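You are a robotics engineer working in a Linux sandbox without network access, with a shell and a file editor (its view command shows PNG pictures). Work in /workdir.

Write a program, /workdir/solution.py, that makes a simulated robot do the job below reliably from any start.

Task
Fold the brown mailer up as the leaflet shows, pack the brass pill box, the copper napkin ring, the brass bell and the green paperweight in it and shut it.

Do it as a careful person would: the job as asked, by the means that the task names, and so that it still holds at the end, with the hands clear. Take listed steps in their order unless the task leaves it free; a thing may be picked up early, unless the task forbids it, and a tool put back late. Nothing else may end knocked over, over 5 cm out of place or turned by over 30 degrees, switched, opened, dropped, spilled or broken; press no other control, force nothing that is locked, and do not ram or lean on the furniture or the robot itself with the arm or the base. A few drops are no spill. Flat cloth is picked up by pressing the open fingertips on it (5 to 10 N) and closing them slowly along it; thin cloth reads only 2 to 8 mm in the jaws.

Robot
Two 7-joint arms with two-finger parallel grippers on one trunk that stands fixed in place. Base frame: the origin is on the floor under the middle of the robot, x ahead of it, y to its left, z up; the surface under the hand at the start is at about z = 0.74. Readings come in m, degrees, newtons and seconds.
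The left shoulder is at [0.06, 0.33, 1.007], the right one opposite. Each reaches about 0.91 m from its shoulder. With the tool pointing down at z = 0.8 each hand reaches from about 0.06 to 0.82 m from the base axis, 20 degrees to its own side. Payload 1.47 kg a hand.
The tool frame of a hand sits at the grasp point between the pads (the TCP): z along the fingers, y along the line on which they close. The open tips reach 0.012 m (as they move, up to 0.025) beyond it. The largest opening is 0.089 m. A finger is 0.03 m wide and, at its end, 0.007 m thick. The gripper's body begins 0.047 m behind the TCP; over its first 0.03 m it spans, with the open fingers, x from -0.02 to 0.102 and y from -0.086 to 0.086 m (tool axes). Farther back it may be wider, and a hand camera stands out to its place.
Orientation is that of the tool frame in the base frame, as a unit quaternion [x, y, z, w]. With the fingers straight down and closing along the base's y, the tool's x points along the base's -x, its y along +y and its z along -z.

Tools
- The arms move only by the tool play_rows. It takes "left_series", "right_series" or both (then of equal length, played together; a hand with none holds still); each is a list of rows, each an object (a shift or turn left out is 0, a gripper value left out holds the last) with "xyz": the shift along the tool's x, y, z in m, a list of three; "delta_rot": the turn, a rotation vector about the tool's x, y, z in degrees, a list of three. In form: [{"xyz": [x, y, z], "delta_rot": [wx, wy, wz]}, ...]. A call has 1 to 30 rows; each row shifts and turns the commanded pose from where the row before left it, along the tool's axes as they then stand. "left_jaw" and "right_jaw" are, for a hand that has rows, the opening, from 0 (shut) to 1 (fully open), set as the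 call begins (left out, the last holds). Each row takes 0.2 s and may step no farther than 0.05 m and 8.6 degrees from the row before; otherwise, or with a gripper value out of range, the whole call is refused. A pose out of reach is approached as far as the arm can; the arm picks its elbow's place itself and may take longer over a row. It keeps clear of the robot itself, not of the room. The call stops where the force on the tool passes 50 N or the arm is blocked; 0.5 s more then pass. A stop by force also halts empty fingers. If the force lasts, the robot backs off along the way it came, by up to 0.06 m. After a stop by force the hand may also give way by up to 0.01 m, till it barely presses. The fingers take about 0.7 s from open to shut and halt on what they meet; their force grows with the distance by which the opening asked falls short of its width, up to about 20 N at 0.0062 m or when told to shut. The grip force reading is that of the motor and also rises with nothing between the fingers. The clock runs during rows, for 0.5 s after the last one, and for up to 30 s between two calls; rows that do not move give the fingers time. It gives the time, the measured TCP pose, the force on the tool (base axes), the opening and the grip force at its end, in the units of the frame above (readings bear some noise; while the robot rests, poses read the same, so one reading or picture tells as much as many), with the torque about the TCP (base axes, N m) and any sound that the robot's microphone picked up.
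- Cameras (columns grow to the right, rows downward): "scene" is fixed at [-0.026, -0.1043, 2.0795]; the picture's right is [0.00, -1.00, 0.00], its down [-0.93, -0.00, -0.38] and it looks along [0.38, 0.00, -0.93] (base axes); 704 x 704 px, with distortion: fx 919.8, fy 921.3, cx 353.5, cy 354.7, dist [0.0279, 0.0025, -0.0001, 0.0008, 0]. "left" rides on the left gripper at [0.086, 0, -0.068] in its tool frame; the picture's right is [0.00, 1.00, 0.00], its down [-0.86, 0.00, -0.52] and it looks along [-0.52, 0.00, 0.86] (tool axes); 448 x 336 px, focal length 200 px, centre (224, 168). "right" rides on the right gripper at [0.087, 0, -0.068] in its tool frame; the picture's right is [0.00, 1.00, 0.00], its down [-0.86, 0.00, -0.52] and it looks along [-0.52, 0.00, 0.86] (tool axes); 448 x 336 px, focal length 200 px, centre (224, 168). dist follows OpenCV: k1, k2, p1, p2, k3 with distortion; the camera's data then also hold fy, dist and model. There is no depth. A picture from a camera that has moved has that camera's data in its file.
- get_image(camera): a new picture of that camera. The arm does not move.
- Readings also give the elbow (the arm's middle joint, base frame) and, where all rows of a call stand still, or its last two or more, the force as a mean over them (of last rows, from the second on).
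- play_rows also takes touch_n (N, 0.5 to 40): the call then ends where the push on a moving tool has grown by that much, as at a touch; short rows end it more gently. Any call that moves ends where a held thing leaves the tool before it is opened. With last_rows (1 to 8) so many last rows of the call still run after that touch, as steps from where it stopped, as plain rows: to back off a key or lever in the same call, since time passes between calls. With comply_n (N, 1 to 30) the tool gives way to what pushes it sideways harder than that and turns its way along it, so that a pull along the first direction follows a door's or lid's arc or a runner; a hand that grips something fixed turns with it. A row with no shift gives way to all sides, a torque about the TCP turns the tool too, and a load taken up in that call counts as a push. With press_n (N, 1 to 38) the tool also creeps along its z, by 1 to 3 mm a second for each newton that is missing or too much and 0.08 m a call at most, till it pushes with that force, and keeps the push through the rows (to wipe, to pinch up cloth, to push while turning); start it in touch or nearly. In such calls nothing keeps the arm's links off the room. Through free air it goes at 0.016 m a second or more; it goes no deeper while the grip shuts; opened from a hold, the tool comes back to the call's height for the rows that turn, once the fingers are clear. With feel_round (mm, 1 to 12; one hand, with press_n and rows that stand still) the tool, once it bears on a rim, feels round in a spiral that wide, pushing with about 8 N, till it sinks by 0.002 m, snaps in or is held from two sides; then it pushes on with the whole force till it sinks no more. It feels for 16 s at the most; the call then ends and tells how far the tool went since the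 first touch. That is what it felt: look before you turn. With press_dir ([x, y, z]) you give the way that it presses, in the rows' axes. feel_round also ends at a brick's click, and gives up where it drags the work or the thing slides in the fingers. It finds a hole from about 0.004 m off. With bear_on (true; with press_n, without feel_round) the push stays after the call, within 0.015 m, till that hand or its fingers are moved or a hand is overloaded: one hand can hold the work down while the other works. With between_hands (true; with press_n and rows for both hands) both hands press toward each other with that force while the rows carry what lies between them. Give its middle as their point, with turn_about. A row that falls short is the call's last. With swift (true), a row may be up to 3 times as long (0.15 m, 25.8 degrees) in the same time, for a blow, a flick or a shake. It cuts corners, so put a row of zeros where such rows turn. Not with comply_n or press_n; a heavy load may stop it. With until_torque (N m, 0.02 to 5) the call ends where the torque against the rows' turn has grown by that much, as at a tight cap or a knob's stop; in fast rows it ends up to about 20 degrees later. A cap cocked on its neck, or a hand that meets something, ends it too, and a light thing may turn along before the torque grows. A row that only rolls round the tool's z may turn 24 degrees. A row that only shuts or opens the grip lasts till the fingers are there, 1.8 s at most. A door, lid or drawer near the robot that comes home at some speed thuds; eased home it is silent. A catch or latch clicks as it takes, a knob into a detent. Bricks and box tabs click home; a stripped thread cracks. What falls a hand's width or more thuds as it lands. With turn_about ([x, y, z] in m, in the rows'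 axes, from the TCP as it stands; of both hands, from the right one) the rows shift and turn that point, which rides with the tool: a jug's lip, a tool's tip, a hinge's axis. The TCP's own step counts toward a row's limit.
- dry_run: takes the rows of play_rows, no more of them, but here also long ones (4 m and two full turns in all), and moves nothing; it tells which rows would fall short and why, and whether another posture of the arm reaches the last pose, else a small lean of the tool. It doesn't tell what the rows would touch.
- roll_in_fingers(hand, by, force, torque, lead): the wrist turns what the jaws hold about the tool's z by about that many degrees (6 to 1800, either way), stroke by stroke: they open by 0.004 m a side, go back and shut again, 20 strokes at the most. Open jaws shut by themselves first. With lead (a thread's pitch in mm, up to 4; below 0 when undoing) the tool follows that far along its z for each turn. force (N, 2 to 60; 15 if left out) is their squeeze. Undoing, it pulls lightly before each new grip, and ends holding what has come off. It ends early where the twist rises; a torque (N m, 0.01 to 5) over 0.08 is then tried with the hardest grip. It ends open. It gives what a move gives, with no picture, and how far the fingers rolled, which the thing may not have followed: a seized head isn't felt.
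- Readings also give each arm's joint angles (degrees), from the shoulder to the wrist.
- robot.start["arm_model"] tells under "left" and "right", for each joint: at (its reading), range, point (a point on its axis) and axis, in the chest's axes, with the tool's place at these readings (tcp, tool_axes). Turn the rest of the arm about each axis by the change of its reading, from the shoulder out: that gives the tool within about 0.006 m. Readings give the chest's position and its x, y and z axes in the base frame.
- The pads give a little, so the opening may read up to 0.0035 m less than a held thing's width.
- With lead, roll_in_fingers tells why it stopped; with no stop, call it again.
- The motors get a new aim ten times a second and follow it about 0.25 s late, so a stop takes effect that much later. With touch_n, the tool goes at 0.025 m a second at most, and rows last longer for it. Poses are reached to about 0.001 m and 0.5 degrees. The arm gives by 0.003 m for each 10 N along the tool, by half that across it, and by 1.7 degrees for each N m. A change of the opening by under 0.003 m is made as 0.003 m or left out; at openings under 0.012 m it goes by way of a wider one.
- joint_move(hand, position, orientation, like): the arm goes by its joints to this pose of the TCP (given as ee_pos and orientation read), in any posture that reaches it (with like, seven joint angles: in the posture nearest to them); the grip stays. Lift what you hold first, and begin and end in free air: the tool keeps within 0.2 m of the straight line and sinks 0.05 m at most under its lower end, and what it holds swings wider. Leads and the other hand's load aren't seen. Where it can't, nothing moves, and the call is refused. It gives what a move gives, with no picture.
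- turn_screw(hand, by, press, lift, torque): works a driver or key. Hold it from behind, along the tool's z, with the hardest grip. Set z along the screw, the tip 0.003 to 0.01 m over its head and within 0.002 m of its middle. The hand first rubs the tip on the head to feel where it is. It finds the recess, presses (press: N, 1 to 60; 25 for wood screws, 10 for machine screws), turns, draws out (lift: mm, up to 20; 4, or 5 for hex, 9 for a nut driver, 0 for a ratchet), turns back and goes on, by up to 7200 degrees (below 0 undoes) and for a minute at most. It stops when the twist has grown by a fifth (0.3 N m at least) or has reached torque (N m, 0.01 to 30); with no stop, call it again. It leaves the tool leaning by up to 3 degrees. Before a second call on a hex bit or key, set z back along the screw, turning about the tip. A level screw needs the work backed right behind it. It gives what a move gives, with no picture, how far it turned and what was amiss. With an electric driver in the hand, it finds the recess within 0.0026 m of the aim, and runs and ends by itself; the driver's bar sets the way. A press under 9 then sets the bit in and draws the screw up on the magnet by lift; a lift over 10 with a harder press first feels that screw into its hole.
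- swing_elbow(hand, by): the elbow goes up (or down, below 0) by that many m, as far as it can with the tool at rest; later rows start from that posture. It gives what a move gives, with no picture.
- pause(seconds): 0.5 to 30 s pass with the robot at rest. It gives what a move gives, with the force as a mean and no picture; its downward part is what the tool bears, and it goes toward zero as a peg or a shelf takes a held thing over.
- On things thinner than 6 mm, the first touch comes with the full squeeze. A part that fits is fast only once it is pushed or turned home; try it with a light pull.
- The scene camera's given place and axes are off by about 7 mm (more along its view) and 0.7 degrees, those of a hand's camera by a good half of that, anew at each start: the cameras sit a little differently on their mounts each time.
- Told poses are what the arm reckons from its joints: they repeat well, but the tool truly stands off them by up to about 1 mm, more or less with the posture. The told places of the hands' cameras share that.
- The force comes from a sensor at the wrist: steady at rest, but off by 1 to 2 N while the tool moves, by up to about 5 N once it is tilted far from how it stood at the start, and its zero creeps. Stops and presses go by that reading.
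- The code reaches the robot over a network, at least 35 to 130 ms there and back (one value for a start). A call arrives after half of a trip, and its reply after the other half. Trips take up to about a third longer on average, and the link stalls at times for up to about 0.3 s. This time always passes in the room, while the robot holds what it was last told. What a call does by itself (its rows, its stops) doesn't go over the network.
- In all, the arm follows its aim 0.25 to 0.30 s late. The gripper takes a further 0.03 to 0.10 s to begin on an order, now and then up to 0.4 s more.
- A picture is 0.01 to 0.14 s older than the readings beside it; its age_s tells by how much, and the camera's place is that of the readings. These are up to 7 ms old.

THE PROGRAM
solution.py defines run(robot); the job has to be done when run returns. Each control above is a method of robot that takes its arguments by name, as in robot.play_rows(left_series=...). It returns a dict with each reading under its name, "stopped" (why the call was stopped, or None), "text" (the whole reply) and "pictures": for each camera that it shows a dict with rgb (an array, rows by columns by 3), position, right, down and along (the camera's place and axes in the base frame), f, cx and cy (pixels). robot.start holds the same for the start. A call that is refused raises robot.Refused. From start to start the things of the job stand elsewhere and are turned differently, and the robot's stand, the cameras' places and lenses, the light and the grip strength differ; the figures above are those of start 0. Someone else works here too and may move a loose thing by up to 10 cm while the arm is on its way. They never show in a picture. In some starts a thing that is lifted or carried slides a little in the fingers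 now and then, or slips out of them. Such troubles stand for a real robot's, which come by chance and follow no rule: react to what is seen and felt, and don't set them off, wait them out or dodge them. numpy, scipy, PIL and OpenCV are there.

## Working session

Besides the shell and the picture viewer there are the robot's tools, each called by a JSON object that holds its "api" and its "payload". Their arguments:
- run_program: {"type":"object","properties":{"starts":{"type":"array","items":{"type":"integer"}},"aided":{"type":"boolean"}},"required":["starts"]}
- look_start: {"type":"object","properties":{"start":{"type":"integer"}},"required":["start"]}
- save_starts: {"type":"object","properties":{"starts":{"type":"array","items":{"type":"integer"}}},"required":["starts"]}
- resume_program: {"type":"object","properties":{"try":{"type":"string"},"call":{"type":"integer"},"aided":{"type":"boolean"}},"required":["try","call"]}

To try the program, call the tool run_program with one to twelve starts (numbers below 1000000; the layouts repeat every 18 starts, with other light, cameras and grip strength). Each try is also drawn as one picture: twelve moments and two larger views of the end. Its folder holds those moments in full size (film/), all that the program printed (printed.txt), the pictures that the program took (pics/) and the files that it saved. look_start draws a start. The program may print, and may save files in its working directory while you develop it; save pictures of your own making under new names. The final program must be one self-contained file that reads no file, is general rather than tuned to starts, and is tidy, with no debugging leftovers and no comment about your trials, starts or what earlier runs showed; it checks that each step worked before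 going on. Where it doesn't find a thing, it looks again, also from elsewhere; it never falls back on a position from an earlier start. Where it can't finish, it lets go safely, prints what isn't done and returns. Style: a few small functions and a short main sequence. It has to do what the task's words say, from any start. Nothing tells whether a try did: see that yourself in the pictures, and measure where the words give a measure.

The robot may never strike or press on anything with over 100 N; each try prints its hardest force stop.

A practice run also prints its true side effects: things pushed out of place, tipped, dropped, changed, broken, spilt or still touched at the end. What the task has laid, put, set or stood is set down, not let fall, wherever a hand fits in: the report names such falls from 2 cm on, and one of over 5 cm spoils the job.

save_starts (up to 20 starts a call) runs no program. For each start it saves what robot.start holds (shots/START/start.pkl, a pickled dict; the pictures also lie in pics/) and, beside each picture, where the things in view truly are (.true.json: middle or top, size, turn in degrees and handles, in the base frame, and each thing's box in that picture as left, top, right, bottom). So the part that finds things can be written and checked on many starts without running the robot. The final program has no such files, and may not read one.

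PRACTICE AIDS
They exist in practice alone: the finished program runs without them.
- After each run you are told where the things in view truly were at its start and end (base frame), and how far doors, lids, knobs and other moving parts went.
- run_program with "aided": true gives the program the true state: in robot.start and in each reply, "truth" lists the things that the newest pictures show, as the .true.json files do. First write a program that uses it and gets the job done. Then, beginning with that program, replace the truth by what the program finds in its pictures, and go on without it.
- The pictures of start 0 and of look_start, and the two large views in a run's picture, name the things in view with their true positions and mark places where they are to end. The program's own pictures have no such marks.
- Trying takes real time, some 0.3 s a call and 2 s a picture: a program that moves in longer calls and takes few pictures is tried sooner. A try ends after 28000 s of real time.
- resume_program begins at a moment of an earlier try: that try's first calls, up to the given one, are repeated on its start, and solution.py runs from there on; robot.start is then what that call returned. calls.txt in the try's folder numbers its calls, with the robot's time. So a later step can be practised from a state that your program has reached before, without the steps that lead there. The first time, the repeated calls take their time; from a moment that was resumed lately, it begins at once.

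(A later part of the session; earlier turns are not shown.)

View /tmp/l7.png

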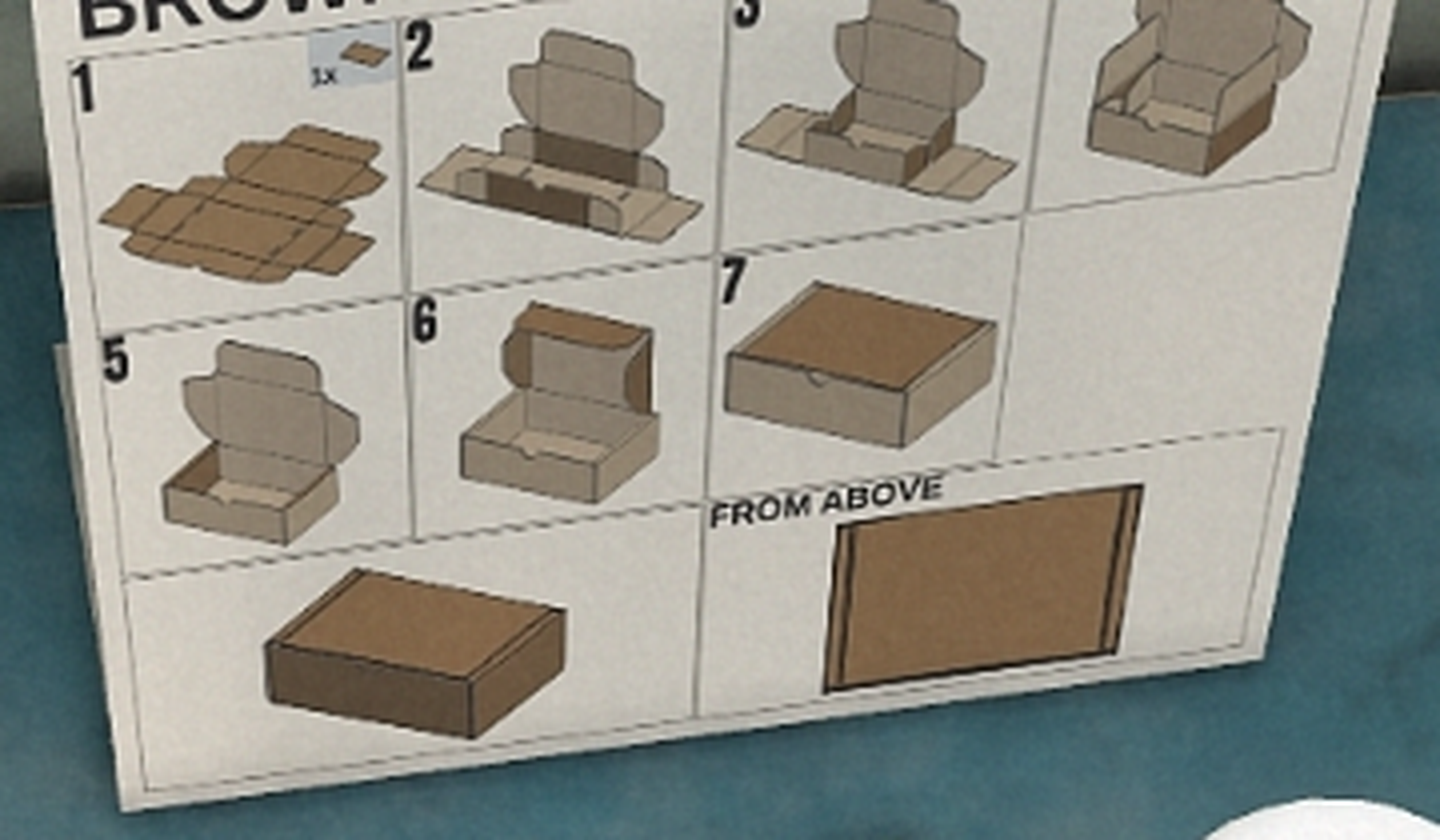

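```bash
cd /workdir; mkdir -p dev; cat > dev/geom0.py <<'E'
import json,glob,numpy as np
from collections import defaultdict
acc=defaultdict(list)
for i in range(18):
    T={}
    for f in glob.glob(f'shots/{i}/pics/*.true.json'):
        for t in json.load(open(f))['things']: T[t['name']]=t
    m=T['brown mailer']
    c=np.array(m['centre'])
    try:
        d=np.array(T['brown mailer right inner wall']['handles'][0])-np.array(T['brown mailer left inner wall']['handles'][0])
        a=np.arctan2(d[1],d[0])
    except KeyError: a=np.radians(m['yaw']); print('no',i)
    R=np.array([[np.cos(a),np.sin(a),0],[-np.sin(a),np.cos(a),0],[0,0,1]])
    for n,t in T.items():
        if 'mailer ' in n:
            for k in('centre','pivot','top'):
                if k in t: acc[n,k].append(R@(np.array(t[k])-c))
            if 'handles' in t:
                for j,h in enumerate(t['handles']): acc[n,'h%d'%j].append(R@(np.array(h)-c))
            if 'axis' in t: acc[n,'axis'].append(R@np.array(t['axis'])/1000); acc[n,'now'].append(np.array([t['now'],*t['shut_open']])/1000)
for k in sorted(acc): print(k,len(acc[k]),(np.mean(acc[k],0)*1000).round(1),(np.std(acc[k],0)*1000).round(1))
E
python3 dev/geom0.py
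cat > dev/rect.py <<'E'
import pickle,json,glob,numpy as np,cv2,sys
def proj(p,X):
    d=X-p['position']; z=d@p['along']; x=d@p['right']/z; y=d@p['down']/z
    if 'dist' in p:
        k1,k2,p1,p2,k3=p['dist']; r=x*x+y*y; s=1+k1*r+k2*r*r+k3*r**3
        x,y=x*s+2*p1*x*y+p2*(r+2*x*x),y*s+p1*(r+2*y*y)+2*p2*x*y
    return np.stack([p['cx']+p['f']*x,p['cy']+p.get('fy',p['f'])*y],-1)
if __name__=='__main__':
    i=7
    d=pickle.load(open(f'shots/{i}/start.pkl','rb'))
    p=d['pictures']['scene']
    c=np.array([.412,.024,.743]);a=np.radians(-91)
    u=np.array([np.cos(a),np.sin(a),0]);v=np.array([-np.sin(a),np.cos(a),0])
    s=3
    U,V=np.meshgrid(np.arange(-240*s,240*s)/s/1000,np.arange(310*s,-140*s,-1)/s/1000)
    px=proj(p,c+U[...,None]*u+V[...,None]*v).astype(np.float32)
    im=cv2.remap(p['rgb'],px[...,0],px[...,1],cv2.INTER_CUBIC)
    cv2.imwrite('/tmp/r.png',im[...,::-1])
E
python3 dev/rect.py
```

```text
no 4
no 10
no 12
no 15
no 16
('brown mailer back wall', 'axis') 10 [1. 0. 0.] [0. 0. 0.]
('brown mailer back wall', 'centre') 10 [-0.3 88.2  0. ] [0.4 0.5 0. ]
('brown mailer back wall', 'now') 10 [ 0. 90.  0.] [0. 0. 0.]
('brown mailer back wall', 'pivot') 10 [ 0.1 59.   0. ] [0.3 0.3 0. ]
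('brown mailer front wall', 'axis') 5 [-1. -0.  0.] [0. 0. 0.]
('brown mailer front wall', 'centre') 5 [ -0.3 -87.8   0. ] [0.5 0.4 0. ]
('brown mailer front wall', 'now') 5 [ 0. 90.  0.] [0. 0. 0.]
('brown mailer front wall', 'pivot') 5 [ -0.1 -58.9   0. ] [0.4 0.2 0. ]
('brown mailer inside', 'top') 18 [0.1 4.  2. ] [0.3 0.2 0. ]
('brown mailer left back ear', 'axis') 10 [-0.  1.  0.] [0. 0. 0.]
('brown mailer left back ear', 'centre') 10 [-116.3   86.7    0. ] [0.4 0.4 0. ]
('brown mailer left back ear', 'h0') 10 [-136.9   82.8    0. ] [0.4 0.5 0. ]
('brown mailer left back ear', 'now') 10 [ 0. 90.  0.] [0. 0. 0.]
('brown mailer left back ear', 'pivot') 10 [-90.1  88.9   0. ] [0.4 0.6 0. ]
('brown mailer left front ear', 'axis') 14 [-0.  1.  0.] [0. 0. 0.]
('brown mailer left front ear', 'centre') 14 [-116.1  -86.8    0. ] [0.6 0.6 0. ]
('brown mailer left front ear', 'h0') 14 [-136.8  -82.8    0. ] [0.5 0.7 0. ]
('brown mailer left front ear', 'now') 14 [ 0. 90.  0.] [0. 0. 0.]
('brown mailer left front ear', 'pivot') 14 [-89.7 -88.7   0. ] [0.5 0.7 0. ]
('brown mailer left inner wall', 'axis') 15 [-0.  1.  0.] [0. 0. 0.]
('brown mailer left inner wall', 'centre') 15 [-186.8   -0.     0. ] [0.4 0.6 0. ]
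('brown mailer left inner wall', 'h0') 15 [-207.3    0.     0. ] [0.4 0.6 0. ]
('brown mailer left inner wall', 'now') 15 [ 0. 90.  0.] [0. 0. 0.]
('brown mailer left inner wall', 'pivot') 15 [-1.58e+02 -1.00e-01  0.00e+00] [0.4 0.6 0. ]
('brown mailer left lid wing', 'axis') 8 [-0.  1.  0.] [0. 0. 0.]
('brown mailer left lid wing', 'centre') 8 [-103.5  175.6    0. ] [0.7 0.6 0. ]
('brown mailer left lid wing', 'h0') 8 [-123.   188.1    0. ] [0.8 0.6 0. ]
('brown mailer left lid wing', 'now') 8 [ 0. 90.  0.] [0. 0. 0.]
('brown mailer left lid wing', 'pivot') 8 [-82.1 172.8   0. ] [0.7 0.7 0. ]
('brown mailer left outer wall', 'axis') 15 [-0.  1.  0.] [0. 0. 0.]
('brown mailer left outer wall', 'centre') 15 [-122.5    0.     0. ] [0.3 0.4 0. ]
('brown mailer left outer wall', 'now') 15 [ 0. 90.  0.] [0. 0. 0.]
('brown mailer left outer wall', 'pivot') 15 [-93.2   0.    0. ] [0.4 0.5 0. ]
('brown mailer left wall top', 'axis') 15 [-0.  1.  0.] [0. 0. 0.]
('brown mailer left wall top', 'centre') 15 [-1.548e+02 -1.000e-01  0.000e+00] [0.4 0.6 0. ]
('brown mailer left wall top', 'now') 15 [ 0. 90.  0.] [0. 0. 0.]
('brown mailer left wall top', 'pivot') 15 [-1.512e+02 -1.000e-01  0.000e+00] [0.3 0.5 0. ]
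('brown mailer lid', 'axis') 6 [1. 0. 0.] [0. 0. 0.]
('brown mailer lid', 'centre') 6 [ -0.3 174.6   0. ] [0.6 0.3 0. ]
('brown mailer lid', 'now') 6 [ 0. 90.  0.] [0. 0. 0.]
('brown mailer lid', 'pivot') 6 [ -0.2 117.    0. ] [0.5 0.4 0. ]
('brown mailer right back ear', 'axis') 14 [ 0. -1.  0.] [0. 0. 0.]
('brown mailer right back ear', 'centre') 14 [116.   86.8   0. ] [0.5 0.5 0. ]
('brown mailer right back ear', 'h0') 14 [136.8  83.    0. ] [0.5 0.5 0. ]
('brown mailer right back ear', 'now') 14 [ 0. 90.  0.] [0. 0. 0.]
('brown mailer right back ear', 'pivot') 14 [89.7 88.8  0. ] [0.5 0.3 0. ]
('brown mailer right front ear', 'axis') 10 [ 0. -1.  0.] [0. 0. 0.]
('brown mailer right front ear', 'centre') 10 [116.2 -86.6   0. ] [0.5 0.6 0. ]
('brown mailer right front ear', 'h0') 10 [137.2 -82.6   0. ] [0.6 0.6 0. ]
('brown mailer right front ear', 'now') 10 [ 0. 90.  0.] [0. 0. 0.]
('brown mailer right front ear', 'pivot') 10 [ 90.2 -88.8   0. ] [0.6 0.3 0. ]
('brown mailer right inner wall', 'axis') 15 [ 0. -1.  0.] [0. 0. 0.]
('brown mailer right inner wall', 'centre') 15 [186.6   0.2   0. ] [0.3 0.7 0. ]
('brown mailer right inner wall', 'h0') 15 [2.074e+02 2.000e-01 0.000e+00] [0.4 0.5 0. ]
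('brown mailer right inner wall', 'now') 15 [ 0. 90.  0.] [0. 0. 0.]
('brown mailer right inner wall', 'pivot') 15 [158.2   0.2   0. ] [0.2 0.6 0. ]
('brown mailer right lid wing', 'axis') 8 [ 0. -1.  0.] [0. 0. 0.]
('brown mailer right lid wing', 'centre') 8 [102.9 175.7   0. ] [0.5 0.4 0. ]
('brown mailer right lid wing', 'h0') 8 [122.6 188.5   0. ] [0.6 0.4 0. ]
('brown mailer right lid wing', 'now') 8 [ 0. 90.  0.] [0. 0. 0.]
('brown mailer right lid wing', 'pivot') 8 [ 81.5 173.    0. ] [0.4 0.4 0. ]
('brown mailer right outer wall', 'axis') 14 [ 0. -1.  0.] [0. 0. 0.]
('brown mailer right outer wall', 'centre') 14 [1.226e+02 1.000e-01 0.000e+00] [0.5 0.5 0. ]
('brown mailer right outer wall', 'now') 14 [ 0. 90.  0.] [0. 0. 0.]
('brown mailer right outer wall', 'pivot') 14 [93.3  0.1  0. ] [0.4 0.4 0. ]
('brown mailer right wall top', 'axis') 16 [ 0. -1.  0.] [0. 0. 0.]
('brown mailer right wall top', 'centre') 16 [155.    0.2   0. ] [0.3 0.5 0. ]
('brown mailer right wall top', 'now') 16 [ 0. 90.  0.] [0. 0. 0.]
('brown mailer right wall top', 'pivot') 16 [151.3   0.3   0. ] [0.4 0.6 0. ]
('brown mailer tuck flap', 'axis') 4 [1. 0. 0.] [0. 0. 0.]
('brown mailer tuck flap', 'centre') 4 [ -0.7 257.    0. ] [1.4 0.4 0. ]
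('brown mailer tuck flap', 'h0') 4 [ -0.6 274.4   0. ] [1.4 0.3 0. ]
('brown mailer tuck flap', 'now') 4 [ 0. 90.  0.] [0. 0. 0.]
('brown mailer tuck flap', 'pivot') 4 [ -0.4 231.6   0. ] [1.  0.5 0. ]
```

View /tmp/r.png

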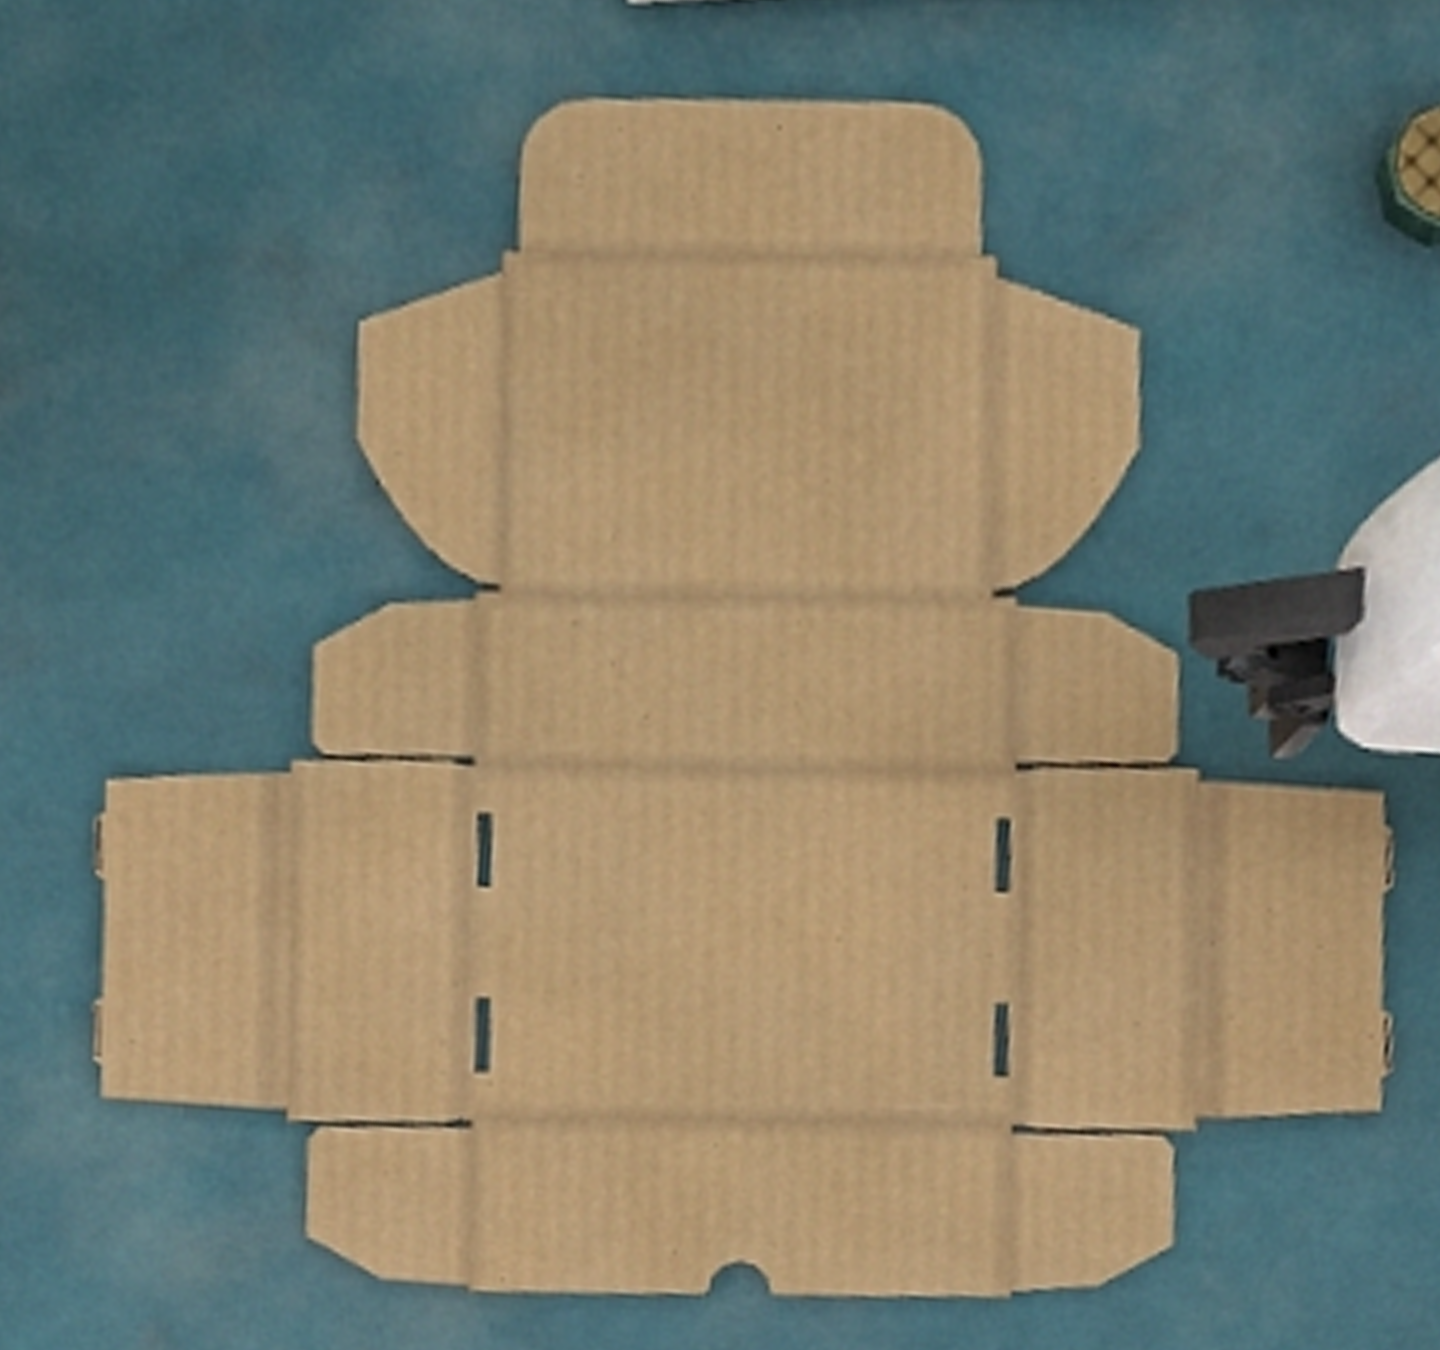

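```bash
cd /workdir; cat > dev/lib0.py <<'E'
import numpy as np, cv2, time
from scipy.spatial.transform import Rotation as Rot
np.set_printoptions(precision=4,suppress=True,linewidth=160)
UP=np.array([0,0,1.])
def unit(v): v=np.asarray(v,float); return v/np.linalg.norm(v)
def frame(z,x):
    z=unit(z); x=np.asarray(x,float); x=unit(x-z*(x@z)); return np.column_stack([x,np.cross(z,x),z])
def tip_len(opening):
    y=opening/2+0.026-0.035
    return np.sqrt(0.055**2-y*y)-0.042039+0.012
class Rig:
    def __init__(s,robot):
        s.r=robot; s.last=robot.start; s.cmd={}; s.truth={}; s.note(robot.start)
        for h in('left','right'): s.sync(h)
    def note(s,rep):
        s.last={**s.last,**rep}
        t=rep.get('truth')
        if t:
            if isinstance(t,dict): t=t['things']
            for x in t: s.truth[x['name']]=dict(x,clock=rep.get('clock'))
    def pose(s,h): return np.array(s.last[h+'_ee_pos']),Rot.from_quat(s.last[h+'_orientation']).as_matrix()
    def force(s,h): return np.array(s.last[h+'_ft_force'])
    def sync(s,h): s.cmd[h]=s.pose(h)
    def play(s,paths,jaws={},**kw):
        n=max(len(p) for p in paths.values())
        for i in range(0,n,30):
            a={}
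            for h,path in paths.items():
                path=(path+[path[-1]]*(n-len(path)))[i:i+30]
                p,R=s.cmd[h]; rows=[]
                for q,Q in path:
                    rows.append({'xyz':(R.T@(q-p)).tolist(),'delta_rot':Rot.from_matrix(R.T@Q).as_rotvec(degrees=True).tolist()}); p,R=q,Q
                a[h+'_series']=rows; s.cmd[h]=(p,R)
                if h in jaws and i==0: a[h+'_jaw']=float(np.clip(jaws[h]/0.0888,0,1))
            rep=s.r.play_rows(**a,**kw); s.note(rep)
            if rep['stopped']:
                print('   stopped:',rep['stopped'])
                for h in paths: s.sync(h)
                return rep['stopped']
    def line(s,a,b,n):
        w=Rot.from_matrix(a[1].T@b[1]).as_rotvec()
        return [(a[0]+(b[0]-a[0])*t,a[1]@Rot.from_rotvec(w*t).as_matrix()) for t in np.arange(1,n+1)/n]
    def go(s,goals,jaws={},step=0.04,turn=8,**kw):
        n=1
        for h,(p,R) in goals.items():
            c=s.cmd[h]
            n=max(n,int(np.ceil(np.linalg.norm(p-c[0])/step)),int(np.ceil(np.degrees(Rot.from_matrix(c[1].T@R).magnitude())/turn)))
        return s.play({h:s.line(s.cmd[h],g,n) for h,g in goals.items()},jaws,**kw)
    def pic(s,cam):
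        rep=s.r.get_image(camera=cam); s.note(rep); return rep['pictures'][cam]
    def angles(s,cams=('scene',)):
        for c in cams: s.pic(c)
        now=s.last['clock']
        print('   ANG',{n.replace('brown mailer ',''):t['now'] for n,t in sorted(s.truth.items()) if 'now' in t and now-t['clock']<1.5 and t['now']!=0},s.truth['brown mailer']['centre'],s.truth['brown mailer']['yaw'],s.truth['brown mailer']['tilt'])
    def box(s):
        m=s.truth['brown mailer']; a=np.radians(m['yaw'])
        return np.array([*m['centre'][:2],0.74]),Rot.from_euler('z',a).as_matrix()
E
cat > dev/e1.py <<'E'
def run(robot):
    g=Rig(robot)
    print(type(robot.start.get('truth')))
    c,M=g.box()
    def P(u,v,w,z=(0,0,-1),x=(0,-1,0),op=0):
        R=M@frame(z,x); return c+M@np.array([u,v,w])/1000-R[:,2]*tip_len(op),R
    def show(h,tag=''):
        p,R=g.pose(h); print(tag,h,'tip',(M.T@(p+R[:,2]*tip_len(g.last[h+'_opening'])-c)*1000).round(1),'err',((p-g.cmd[h][0])*1000).round(1),'F',(M.T@g.force(h)).round(2),'op',g.last[h+'_opening'],'t',g.last['clock'])
    t=time.time()
    g.go({'left':P(-60,0,40),'right':P(235,0,40,x=(0,-1,0))},{'left':0,'right':0})
    print(g.last['text'],list(g.last['pictures']),time.time()-t)
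    show('left');show('right')
    g.pic('left');g.pic('right')
    g.go({'right':P(235,0,-10)},step=0.004,touch_n=3); show('right','table'); print(g.last['text'])
    g.go({'right':P(235,0,10)}); show('right')
    g.go({'left':P(-60,0,-10)},step=0.004,touch_n=3); show('left','card')
    g.play({'left':[g.cmd['left']]*8},press_n=15,bear_on=True); show('left','card'); print(g.last['text'])
    g.go({'right':P(235,0,1)}); show('right')
    for u in np.arange(226,217,-1):
        g.go({'right':P(u,0,1)}); show('right',u)
        if (M.T@g.force('right'))[0]>3: break
    r=u-7-93
    for a in range(2,30,3):
        a_=np.radians(a)
        g.go({'right':P(100+r*np.cos(a_),0,1+r*np.sin(a_))},step=0.003); show('right',a)
    g.angles(('scene','left','right'))
E
cat dev/lib0.py dev/e1.py > solution.py
```

```text
(no output)
```

{"api": "run_program", "payload": {"starts": [7], "aided": true}}

```text
start 7: the program crashed; ended at 31 s after 30 calls; force stops 0; side effects: order box is still touched; picture: runs/002_start7/film.png
truly, at the start (base frame, m): brown mailer middle [0.412, 0.024, 0.741], turned -91.0 degrees; brass pill box middle [0.402, 0.344, 0.751], turned -30.0 degrees; brown mailer inside top [0.416, 0.024, 0.743], turned -91.0 degrees; copper napkin ring middle [0.633, 0.324, 0.753], turned 86.0 degrees; brass bell middle [0.414, -0.265, 0.756], turned -72.0 degrees; green paperweight middle [0.666, -0.212, 0.749], turned 12.0 degrees; brown mailer right inner wall middle [0.408, -0.162, 0.741], turned to 0.0 degrees (shut 90.0, open 0.0); brown mailer right wall top middle [0.409, -0.131, 0.741], turned to 0.0 degrees (shut 90.0, open 0.0); brown mailer right outer wall middle [0.41, -0.098, 0.741], turned to -0.0 degrees (shut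 90.0, open 0.0); brown mailer right back ear middle [0.496, -0.093, 0.741], turned to 0.0 degrees (shut 90.0, open 0.0); brown mailer right front ear middle [0.323, -0.09, 0.741], turned to -0.0 degrees (shut 90.0, open 0.0); brown mailer right lid wing middle [0.586, -0.082, 0.741], turned to 0.0 degrees (shut 90.0, open 0.0); brown mailer back wall middle [0.5, 0.023, 0.741], turned to -0.0 degrees (shut 90.0, open 0.0); brown mailer front wall middle [0.324, 0.026, 0.741], turned to 0.0 degrees (shut 90.0, open 0.0); brown mailer left inner wall middle [0.415, 0.211, 0.741], turned to 0.0 degrees (shut 90.0, open 0.0); brown mailer lid middle [0.586, 0.021, 0.741], turned to -0.0 degrees (shut 90.0, open 0.0)
truly, at the end (base frame, m): brown mailer middle [0.412, 0.024, 0.741], turned -91.0 degrees; brass pill box middle [0.402, 0.344, 0.751], turned -30.0 degrees; brown mailer inside top [0.416, 0.023, 0.743], turned -91.0 degrees; copper napkin ring middle [0.633, 0.324, 0.753], turned 86.0 degrees; brass bell middle [0.414, -0.265, 0.756], turned -72.0 degrees; green paperweight middle [0.666, -0.212, 0.749], turned 12.0 degrees; brown mailer left outer wall middle [0.415, 0.146, 0.742], turned to 0.0 degrees (shut 90.0, open 0.0); brown mailer right inner wall middle [0.409, -0.163, 0.742], turned to 0.0 degrees (shut 90.0, open 0.0); brown mailer right wall top middle [0.41, -0.131, 0.742], turned to -0.0 degrees (shut 90.0, open 0.0); brown mailer left wall top middle [0.415, 0.178, 0.742], turned to -0.0 degrees (shut 90.0, open 0.0); brown mailer left back ear middle [0.501, 0.138, 0.742], turned to 0.0 degrees (shut 90.0, open 0.0); brown mailer left front ear middle [0.328, 0.141, 0.742], turned to 0.0 degrees (shut 90.0, open 0.0); brown mailer back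 wall middle [0.501, 0.022, 0.741], turned to 0.0 degrees (shut 90.0, open 0.0); brown mailer front wall middle [0.325, 0.025, 0.742], turned to 0.0 degrees (shut 90.0, open 0.0); brown mailer right outer wall middle [0.41, -0.099, 0.742], turned to 0.0 degrees (shut 90.0, open 0.0); brown mailer left inner wall middle [0.416, 0.21, 0.742], turned to -0.0 degrees (shut 90.0, open 0.0)
truly, parts that move: brown mailer right inner wall turns from 90 (shut) to 0 (open) degrees: 0 at the start, 0 to 0 on the way, 0 at the end; brown mailer right wall top turns from 90 (shut) to 0 (open) degrees: 0 at the start, 0 to 0 on the way, -0 at the end; brown mailer right outer wall turns from 90 (shut) to 0 (open) degrees: -0 at the start, -0 to -0 on the way, 0 at the end; brown mailer right back ear turns from 90 (shut) to 0 (open) degrees: 0 at the start, 0 to 0 on the way, 0 at the end; brown mailer right front ear turns from 90 (shut) to 0 (open) degrees: -0 at the start, -0 to -0 on the way, -0 at the end; brown mailer right lid wing turns from 90 (shut) to 0 (open) degrees: 0 at the start, 0 to 0 on the way, 0 at the end; brown mailer back wall turns from 90 (shut) to 0 (open) degrees: -0 at the start, -0 to -0 on the way, 0 at the end; brown mailer front wall turns from 90 (shut) to 0 (open) degrees: 0 at the start, 0 to 0 on the way, 0 at the end
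26.3  -0.3   1. ] err [-0.4 -0.3 -0. ] F [0.1 0.  0. ] op 0.0 t 12.9
225 right tip [224.8  -0.3   1.2] err [-0.4  0.1  0.2] F [-0.31  0.39  0.  ] op 0.0 t 13.7
224 right tip [223.8  -0.5   1.2] err [-0.6  0.1  0.2] F [-0.31  0.39  0.  ] op 0.0 t 14.5
223 right tip [223.   -0.6   0.5] err [-0.6 -0.  -0.5] F [0.3  0.21 0.7 ] op 0.0 t 15.3
222 right tip [221.9  -0.6   0.7] err [-0.6  0.1 -0.3] F [0.19 0.4  0.1 ] op 0.0 t 16.0
221 right tip [221.8  -0.5   0.8] err [-0.5 -0.9 -0.2] F [ 0.09  0.4  -0.1 ] op 0.0 t 16.8
220 right tip [220.5  -0.4   1. ] err [-0.4 -0.5 -0. ] F [ 1.11 -0.48  0.7 ] op 0.0 t 17.6
219 right tip [219.8   0.4   2.1] err [ 0.3 -0.8  1.1] F [ 2.82 -1.15  5.4 ] op 0.0 t 18.4
218 right tip [218.6   0.5   3.2] err [ 0.4 -0.6  2.2] F [3.4  0.26 5.6 ] op 0.0 t 19.2
2 right tip [218.2   0.2   4.7] err [ 0.1 -0.4 -0.4] F [0.1 0.2 0.4] op 0.0 t 20.2
5 right tip [217.7  -0.8  11. ] err [-0.8 -0.2 -0.3] F [-0.2  0.2  0.2] op 0.0 t 21.4
8 right tip [217.1  -0.6  16.9] err [-0.6 -0.3 -0.5] F [-0.01  0.4   0.1 ] op 0.0 t 22.6
11 right tip [216.1  -0.2  22.9] err [-0.2 -0.3 -0.6] F [0.1 0.1 0.3] op 0.0 t 23.7
14 right tip [214.9   0.1  29.3] err [ 0.  -0.4 -0.3] F [0.1 0.1 0. ] op 0.0 t 24.9
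17 right tip [213.7  -0.5  35.4] err [-0.6 -0.9 -0.1] F [0.2 0.  0. ] op 0.0 t 26.1
20 right tip [211.6   0.1  41.1] err [ 0.1 -0.7 -0.3] F [ 0.  -0.1  0. ] op 0.0 t 27.3
23 right tip [209.4  -0.4  46.7] err [-0.5 -0.8 -0.4] F [ 0.1  0.2 -0.1] op 0.0 t 28.5
26 right tip [206.   -0.8  52.9] err [-0.8  0.   0.2] F [ 0.3   0.21 -0.1 ] op 0.0 t 29.7
29 right tip [202.9  -0.4  58.8] err [-0.5  0.3  0.6] F [0.29 0.41 0.2 ] op 0.0 t 30.9
Traceback (most recent call last):
  File "solution.py", line 83, in run
    g.angles(('scene','left','right'))
    ~~~~~~~~^^^^^^^^^^^^^^^^^^^^^^^^^^
  File "solution.py", line 54, in angles
    print('   ANG',{n.replace('brown mailer ',''):t['now'] for n,t in sorted(s.truth.items()) if 'now' in t and now-t['clock']<1.5 and t['now']!=0},s.truth['brown mailer']['centre'],s.truth['brown mailer']['yaw'],s.truth['brown mailer']['tilt'])
                                                                                                                ~~~^~~~~~~~~~~
TypeError: unsupported operand type(s) for -: 'float' and 'NoneType'
```

```bash
cd /workdir; ls runs/002_start7 runs/002_start7/*/; head -90 runs/002_start7/printed.txt; head -12 runs/002_start7/calls.txt
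```

```text
runs/002_start7:
calls.txt
film
film.png
pics
printed.txt
solution.py

runs/002_start7/film/:
00_0s.png
01_5s.png
02_5s.png
03_11s.png
04_17s.png
05_17s.png
06_23s.png
07_23s.png
08_28s.png
09_31s.png
10_31s.png
11_31s.png

runs/002_start7/pics/:
000_left.json
000_left.png
000_right.json
000_right.png
000_scene.json
000_scene.png
002_left.json
002_left.png
003_right.json
003_right.png
033_scene.json
033_scene.png
034_left.json
034_left.png
035_right.json
035_right.png
<class 'list'>
clock: 2.4
left_ee_pos: [0.413, 0.0841, 0.8042]
left_orientation: [0.009, 1.0, 0.002, -0.001]
left_ft_force: [-0.4, 0.0, 0.2]
left_torque: [0.01, -0.05, 0.0]
left_opening: 0.0
left_grip_force: 22.9
left_joint angles: [137.3, -44.1, -99.7, 132.2, -56.5, 55.5, -106.3]
left_elbow: [0.25, 0.434, 1.211]
right_ee_pos: [0.4081, -0.2104, 0.8041]
right_orientation: [0.008, 1.0, 0.001, 0.002]
right_ft_force: [0.4, -0.1, 0.1]
right_torque: [0.02, 0.06, 0.0]
right_opening: 0.0
right_grip_force: 18.9
right_joint angles: [88.2, -4.0, -70.1, 149.6, -7.1, 31.7, -154.9]
right_elbow: [0.1091, -0.3342, 1.301]
left joints allow a turn about the tool's z of: [70.0, -310.0]
right joints allow a turn about the tool's z of: [330.0, -60.0]
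chest position: [-0.0, -0.0002, 1.0069]
chest axes: [[1.0, -0.0001, 0.0], [0.0001, 1.0, 0.0], [0.0, 0.0, 1.0]] [] 1.9350886344909668
 left tip [-60.2  -0.1  40. ] err [-0.   0.1 -0. ] F [ 0.01 -0.4   0.2 ] op 0.0 t 2.4
 right tip [234.4   0.3  39.9] err [ 0.2  0.6 -0.1] F [0.09 0.4  0.1 ] op 0.0 t 2.4
   stopped: stopped in row 12 (right hand): the force on the tool changed by as much as was asked; the commanded pose now lies on the row's line, as far along as the tool got
table right tip [234.7   0.2   0.9] err [0. 0. 0.] F [0.3  0.11 2.  ] op 0.0 t 5.5
clock: 5.5
left_ee_pos: [0.413, 0.0839, 0.8038]
left_orientation: [0.01, 1.0, 0.0, 0.0]
left_ft_force: [-0.3, -0.2, 0.1]
left_torque: [0.02, -0.03, 0.0]
left_opening: 0.0
left_grip_force: 22.8
left_joint angles: [137.2, -44.2, -99.7, 132.3, -56.7, 55.3, -106.3]
left_elbow: [0.25, 0.435, 1.2111]
right_ee_pos: [0.4081, -0.2108, 0.7651]
right_orientation: [0.008, 1.0, 0.002, 0.001]
right_ft_force: [0.1, -0.3, 2.0]
right_torque: [0.03, 0.06, -0.01]
right_opening: 0.0
right_grip_force: 19.3
right_joint angles: [76.7, 10.7, -54.6, 149.6, 20.9, 25.5, -175.5]
right_elbow: [0.1211, -0.2582, 1.289]
right joints allow a turn about the tool's z of: [360.0, 0.0]
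chest position: [-0.0, -0.0002, 1.0069]
chest axes: [[1.0, 0.0, 0.0001], [0.0, 1.0, 0.0], [-0.0001, 0.0, 1.0]]
stopped in row 12 (right hand): the force on the tool changed by as much as was asked; the commanded pose now lies on the row's line, as far along as the tool got
 right tip [235.1  -0.3   9.2] err [-0.4 -0.1 -0.8] F [-0.2 -0.   0.4] op 0.0 t 6.3
   stopped: stopped in row 12 (left hand): the force on the tool changed by as much as was asked; the commanded pose now lies on the row's line, as far along as the tool got
card left tip [-60.2  -0.1   3. ] err [0. 0. 0.] F [-0.09 -0.3   0.4 ] op 0.0 t 9.1
card left tip [-59.8   0.2   2.6] err [ 0.3 -0.4 -0.4] F [-5.33 -4.19 15.7 ] op 0.0 t 11.3
clock: 11.3
left_ee_pos: [0.4132, 0.0837, 0.7668]
left_orientation: [0.01, 1.0, 0.002, 0.0]
left_ft_force: [-4.1, 5.4, 15.7]
left_mean force: [-3.84, 5.14, 14.91]
left_still pressing with: 15
left_torque: [0.15, 0.07, 0.0]
left_opening: 0.0
left_grip_force: 21.8
left_joint angles: [142.3, -46.6, -107.1, 132.0, -62.2, 52.0, -103.5]
left_elbow: [0.2671, 0.427, 1.1968]
right_ee_pos: [0.4077, -0.211, 0.7737]
right_orientation: [0.008, 1.0, 0.001, 0.001]
right_ft_force: [0.0, 0.2, 0.1]
right_mean force: [-0.09, 0.28, 0.27]
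right_torque: [-0.02, 0.01, 0.01]
right_opening: 0.0
right_grip_force: 18.8
right_joint angles: [79.0, 8.0, -57.9, 150.0, 15.5, 26.4, -171.7]
right_elbow: [0.1168, -0.2711, 1.2929]
left joints allow a turn about the tool's z of: [70.0, -300.0]
chest position: [-0.0003, -0.0001, 1.0069]
chest axes: [[1.0, 0.0, 0.0003], [0.0, 1.0, -0.0001], [-0.0003, 0.0001, 1.0]]
 right tip [235.   -0.2   0.8] err [-0.2 -0.  -0.2] F [0.  0.  0.3] op 0.0 t 12.1
226 right tip [226.3  -0.3   1. ] err [-0.4 -0.3 -0. ] F [0.1 0.  0. ] op 0.0 t 12.9
225 right tip [224.8  -0.3   1.2] err [-0.4  0.1  0.2] F [-0.31  0.39  0.  ] op 0.0 t 13.7
224 right tip [223.8  -0.5   1.2] err [-0.6  0.1  0.2] F [-0.31  0.39  0.  ] op 0.0 t 14.5
223 right tip [223.   -0.6   0.5] err [-0.6 -0.  -0.5] F [0.3  0.21 0.7 ] op 0.0 t 15.3
222 right tip [221.9  -0.6   0.7] err [-0.6  0.1 -0.3] F [0.19 0.4  0.1 ] op 0.0 t 16.0
221 right tip [221.8  -0.5   0.8] err [-0.5 -0.9 -0.2] F [ 0.09  0.4  -0.1 ] op 0.0 t 16.8
220 right tip [220.5  -0.4   1. ] err [-0.4 -0.5 -0. ] F [ 1.11 -0.48  0.7 ] op 0.0 t 17.6
219 right tip [219.8   0.4   2.1] err [ 0.3 -0.8  1.1] F [ 2.82 -1.15  5.4 ] op 0.0 t 18.4
218 right tip [218.6   0.5   3.2] err [ 0.4 -0.6  2.2] F [3.4  0.26 5.6 ] op 0.0 t 19.2
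2 right tip [218.2   0.2   4.7] err [ 0.1 -0.4 -0.4] F [0.1 0.2 0.4] op 0.0 t 20.2
5 right tip [217.7  -0.8  11. ] err [-0.8 -0.2 -0.3] F [-0.2  0.2  0.2] op 0.0 t 21.4
8 right tip [217.1  -0.6  16.9] err [-0.6 -0.3 -0.5] F [-0.01  0.4   0.1 ] op 0.0 t 22.6
11 right tip [216.1  -0.2  22.9] err [-0.2 -0.3 -0.6] F [0.1 0.1 0.3] op 0.0 t 23.7
14 right tip [214.9   0.1  29.3] err [ 0.  -0.4 -0.3] F [0.1 0.1 0. ] op 0.0 t 24.9
17 right tip [213.7  -0.5  35.4] err [-0.6 -0.9 -0.1] F [0.2 0.  0. ] op 0.0 t 26.1
1 2.4 s play_rows
2 2.4 s get_image
3 2.5 s get_image
4 5.5 s play_rows
5 6.3 s play_rows
6 9.1 s play_rows
7 11.3 s play_rows
8 12.1 s play_rows
9 12.9 s play_rows
10 13.7 s play_rows
11 14.5 s play_rows
12 15.3 s play_rows
```

View /workdir/runs/002_start7/film.png

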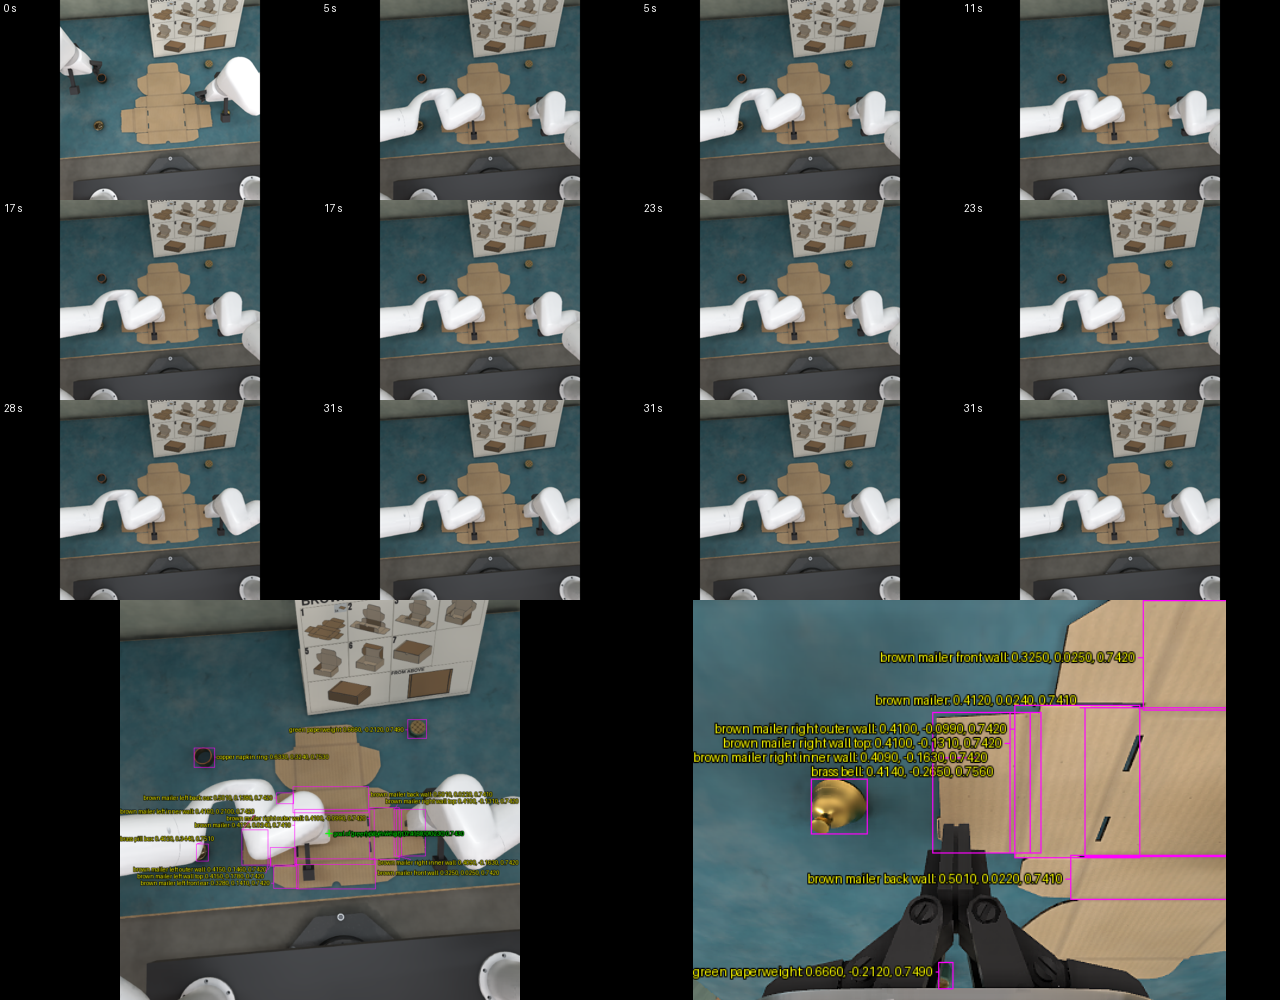

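```bash
cd /workdir; sed -i "s/clock=rep.get('clock'))/clock=s.last['clock'])/" dev/lib0.py; sed -i "s/now-t\['clock'\]<1.5/now-t['clock']<0.3/" dev/lib0.py; cat > dev/e2.py <<'E'
def run(robot):
    g=Rig(robot)
    D=frame((0,0,-1),(-1,0,0))
    # left camera looks horizontally towards -y
    def cam_pose(pos,along,down):
        along=unit(along); down=unit(down)
        x=-0.5178*along-0.8555*down; z=0.8555*along-0.5178*down
        R=frame(z,x); return np.array(pos)-R@np.array([0.086,0,-0.068]),R
    T=np.array([0.45,-0.10,0.98])
    g.go({'left':(np.array([0.45,0.25,0.95]),frame((0,0,-1),(0,-1,0))),'right':(T,D)})
    g.go({'left':cam_pose(T+[0,0.16,0.0],(0,-1,0),(0,0,-1))})
    print(g.last['text'])
    g.pic('left')
    g.go({'right':(T,frame((0,0,-1),(0,-1,0)))}); print(g.last['text']);g.pic('left')
    g.go({'left':cam_pose(T+[0,0.07,-0.02],(0,-1,0),(0,0,-1))});print(g.last['text']);g.pic('left')
    g.play({'right':[g.cmd['right']]*4},{'right':0.0});print(g.last['text']);g.pic('left')
    g.go({'left':cam_pose(T+[0,0.18,0.04],(0,-1,0),(0,0,-1))});print(g.last['text']);g.pic('left')
    g.go({'right':(T,D)});print(g.last['text']);g.pic('left')
    g.go({'left':cam_pose(T+[0,0.07,-0.02],(0,-1,0),(0,0,-1))});print(g.last['text']);g.pic('left')
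    g.go({'left':cam_pose(T+[0,0.40,0.10],(0,-1,0),(0,0,-1))});print(g.last['text']);g.pic('left')
E
cat dev/lib0.py dev/e2.py > solution.py
```

```text
(no output)
```

{"api": "run_program", "payload": {"starts": [7], "aided": true}}

```text
start 7: the program ran to its end; ended at 23 s after 17 calls; force stops 0; side effects: none; picture: runs/003_start7/film.png
truly, at the start (base frame, m): brown mailer middle [0.412, 0.024, 0.741], turned -91.0 degrees; brass pill box middle [0.402, 0.344, 0.751], turned -30.0 degrees; brown mailer inside top [0.416, 0.024, 0.743], turned -91.0 degrees; copper napkin ring middle [0.633, 0.324, 0.753], turned 86.0 degrees; brass bell middle [0.414, -0.265, 0.756], turned -72.0 degrees; green paperweight middle [0.666, -0.212, 0.749], turned 12.0 degrees; brown mailer right inner wall middle [0.408, -0.162, 0.741], turned to 0.0 degrees (shut 90.0, open 0.0); brown mailer right wall top middle [0.409, -0.131, 0.741], turned to 0.0 degrees (shut 90.0, open 0.0); brown mailer right outer wall middle [0.41, -0.098, 0.741], turned to -0.0 degrees (shut 90.0, open 0.0); brown mailer right back ear middle [0.496, -0.093, 0.741], turned to 0.0 degrees (shut 90.0, open 0.0); brown mailer right front ear middle [0.323, -0.09, 0.741], turned to -0.0 degrees (shut 90.0, open 0.0); brown mailer right lid wing middle [0.586, -0.082, 0.741], turned to 0.0 degrees (shut 90.0, open 0.0); brown mailer back wall middle [0.5, 0.023, 0.741], turned to -0.0 degrees (shut 90.0, open 0.0); brown mailer front wall middle [0.324, 0.026, 0.741], turned to 0.0 degrees (shut 90.0, open 0.0); brown mailer left inner wall middle [0.415, 0.211, 0.741], turned to 0.0 degrees (shut 90.0, open 0.0); brown mailer lid middle [0.586, 0.021, 0.741], turned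 to -0.0 degrees (shut 90.0, open 0.0)
truly, at the end (base frame, m): brown mailer middle [0.412, 0.024, 0.741], turned -91.0 degrees; brass pill box middle [0.414, 0.333, 0.751], turned -23.0 degrees; brown mailer inside top [0.416, 0.024, 0.743], turned -91.0 degrees; copper napkin ring middle [0.633, 0.324, 0.753], turned 86.0 degrees; brass bell middle [0.414, -0.265, 0.756], turned -72.0 degrees; green paperweight middle [0.666, -0.212, 0.749], turned 12.0 degrees; brown mailer right outer wall middle [0.41, -0.098, 0.741], turned to -0.0 degrees (shut 90.0, open 0.0); brown mailer right back ear middle [0.496, -0.093, 0.741], turned to 0.0 degrees (shut 90.0, open 0.0); brown mailer right wall top middle [0.409, -0.131, 0.741], turned to 0.0 degrees (shut 90.0, open 0.0); brown mailer right inner wall middle [0.408, -0.162, 0.741], turned to 0.0 degrees (shut 90.0, open 0.0); brown mailer right front ear middle [0.323, -0.09, 0.741], turned to -0.0 degrees (shut 90.0, open 0.0); brown mailer back wall middle [0.5, 0.023, 0.741], turned to -0.0 degrees (shut 90.0, open 0.0); brown mailer right lid wing middle [0.586, -0.082, 0.741], turned to 0.0 degrees (shut 90.0, open 0.0); brown mailer front wall middle [0.324, 0.026, 0.741], turned to 0.0 degrees (shut 90.0, open 0.0); brown mailer lid middle [0.586, 0.021, 0.741], turned to -0.0 degrees (shut 90.0, open 0.0); brown mailer left inner wall middle [0.415, 0.211, 0.741], turned to 0.0 degrees (shut 90.0, open 0.0)
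truly, parts that move: brown mailer right inner wall turns from 90 (shut) to 0 (open) degrees: 0 at the start, 0 to 0 on the way, 0 at the end; brown mailer right wall top turns from 90 (shut) to 0 (open) degrees: 0 at the start, 0 to 0 on the way, 0 at the end; brown mailer right outer wall turns from 90 (shut) to 0 (open) degrees: -0 at the start, -0 to -0 on the way, -0 at the end; brown mailer right back ear turns from 90 (shut) to 0 (open) degrees: 0 at the start, 0 to 0 on the way, 0 at the end; brown mailer right front ear turns from 90 (shut) to 0 (open) degrees: -0 at the start, -0 to -0 on the way, -0 at the end; brown mailer right lid wing turns from 90 (shut) to 0 (open) degrees: 0 at the start, 0 to 0 on the way, 0 at the end; brown mailer back wall turns from 90 (shut) to 0 (open) degrees: -0 at the start, -0 to -0 on the way, -0 at the end; brown mailer front wall turns from 90 (shut) to 0 (open) degrees: 0 at the start, 0 to 0 on the way, 0 at the end
-0.0002, 1.0069]
chest axes: [[1.0, 0.0, 0.0], [0.0, 1.0, 0.0], [0.0, 0.0, 1.0]]
stops so far: 2
clock: 18.2
left_ee_pos: [0.4495, -0.0228, 0.9813]
left_orientation: [0.348, -0.346, 0.617, 0.615]
left_ft_force: [-0.6, 0.2, -0.2]
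left_torque: [-0.05, 0.08, 0.01]
left_opening: 0.0888
left_grip_force: 0.0
left_joint angles: [122.6, -106.8, -100.2, 131.8, 46.0, 30.6, -150.7]
left_elbow: [0.2529, 0.5358, 0.9132]
right_ee_pos: [0.4496, -0.1005, 0.9801]
right_orientation: [0.081, 0.997, -0.002, 0.002]
right_ft_force: [0.6, -0.2, 0.2]
right_torque: [0.04, 0.09, 0.01]
right_opening: 0.0
right_grip_force: 22.8
right_joint angles: [148.7, -91.2, -55.7, 111.5, -77.4, 122.4, -87.3]
right_elbow: [0.333, -0.445, 1.0299]
right joints allow a turn about the tool's z of: [310.0, -90.0]
chest position: [-0.0, -0.0002, 1.0069]
chest axes: [[1.0, 0.0, 0.0], [0.0, 1.0, 0.0], [0.0, 0.0, 1.0]]
stops so far: 2
clock: 19.8
left_ee_pos: [0.4497, -0.133, 0.9213]
left_orientation: [0.348, -0.346, 0.617, 0.615]
left_ft_force: [-0.8, 0.2, 0.5]
left_torque: [0.04, 0.09, 0.03]
left_opening: 0.0888
left_grip_force: 0.0
left_joint angles: [144.3, -112.3, -100.8, 115.1, 51.9, 32.0, -164.2]
left_elbow: [0.3069, 0.4441, 0.8868]
right_ee_pos: [0.4495, -0.1007, 0.9802]
right_orientation: [0.079, 0.997, -0.002, 0.002]
right_ft_force: [0.4, 0.1, 0.7]
right_torque: [-0.01, 0.08, 0.0]
right_opening: 0.0
right_grip_force: 22.6
right_joint angles: [148.7, -91.2, -55.7, 111.5, -77.4, 122.4, -87.4]
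right_elbow: [0.333, -0.445, 1.0299]
left joints allow a turn about the tool's z of: [10.0, -350.0]
chest position: [-0.0, -0.0003, 1.0069]
chest axes: [[1.0, -0.0001, 0.0], [0.0001, 1.0, 0.0], [0.0, 0.0, 1.0]]
stops so far: 2
clock: 23.0
left_ee_pos: [0.4489, 0.197, 1.0412]
left_orientation: [0.349, -0.347, 0.617, 0.614]
left_ft_force: [-0.6, 0.2, 0.5]
left_torque: [0.04, 0.07, 0.01]
left_opening: 0.0888
left_grip_force: 0.0
left_joint angles: [88.7, -82.6, -100.8, 138.4, 44.6, 60.2, -129.9]
left_elbow: [0.1052, 0.6232, 1.0352]
right_ee_pos: [0.4496, -0.1001, 0.9801]
right_orientation: [0.079, 0.997, -0.002, 0.001]
right_ft_force: [0.1, 0.3, 0.6]
right_torque: [-0.04, 0.02, -0.01]
right_opening: 0.0
right_grip_force: 22.6
right_joint angles: [148.8, -91.2, -55.7, 111.4, -77.4, 122.3, -87.5]
right_elbow: [0.334, -0.4449, 1.0301]
left joints allow a turn about the tool's z of: [70.0, -320.0]
chest position: [-0.0, -0.0002, 1.0069]
chest axes: [[1.0, 0.0, 0.0], [0.0, 1.0, 0.0], [0.0, 0.0, 1.0]]
stops so far: 2
```

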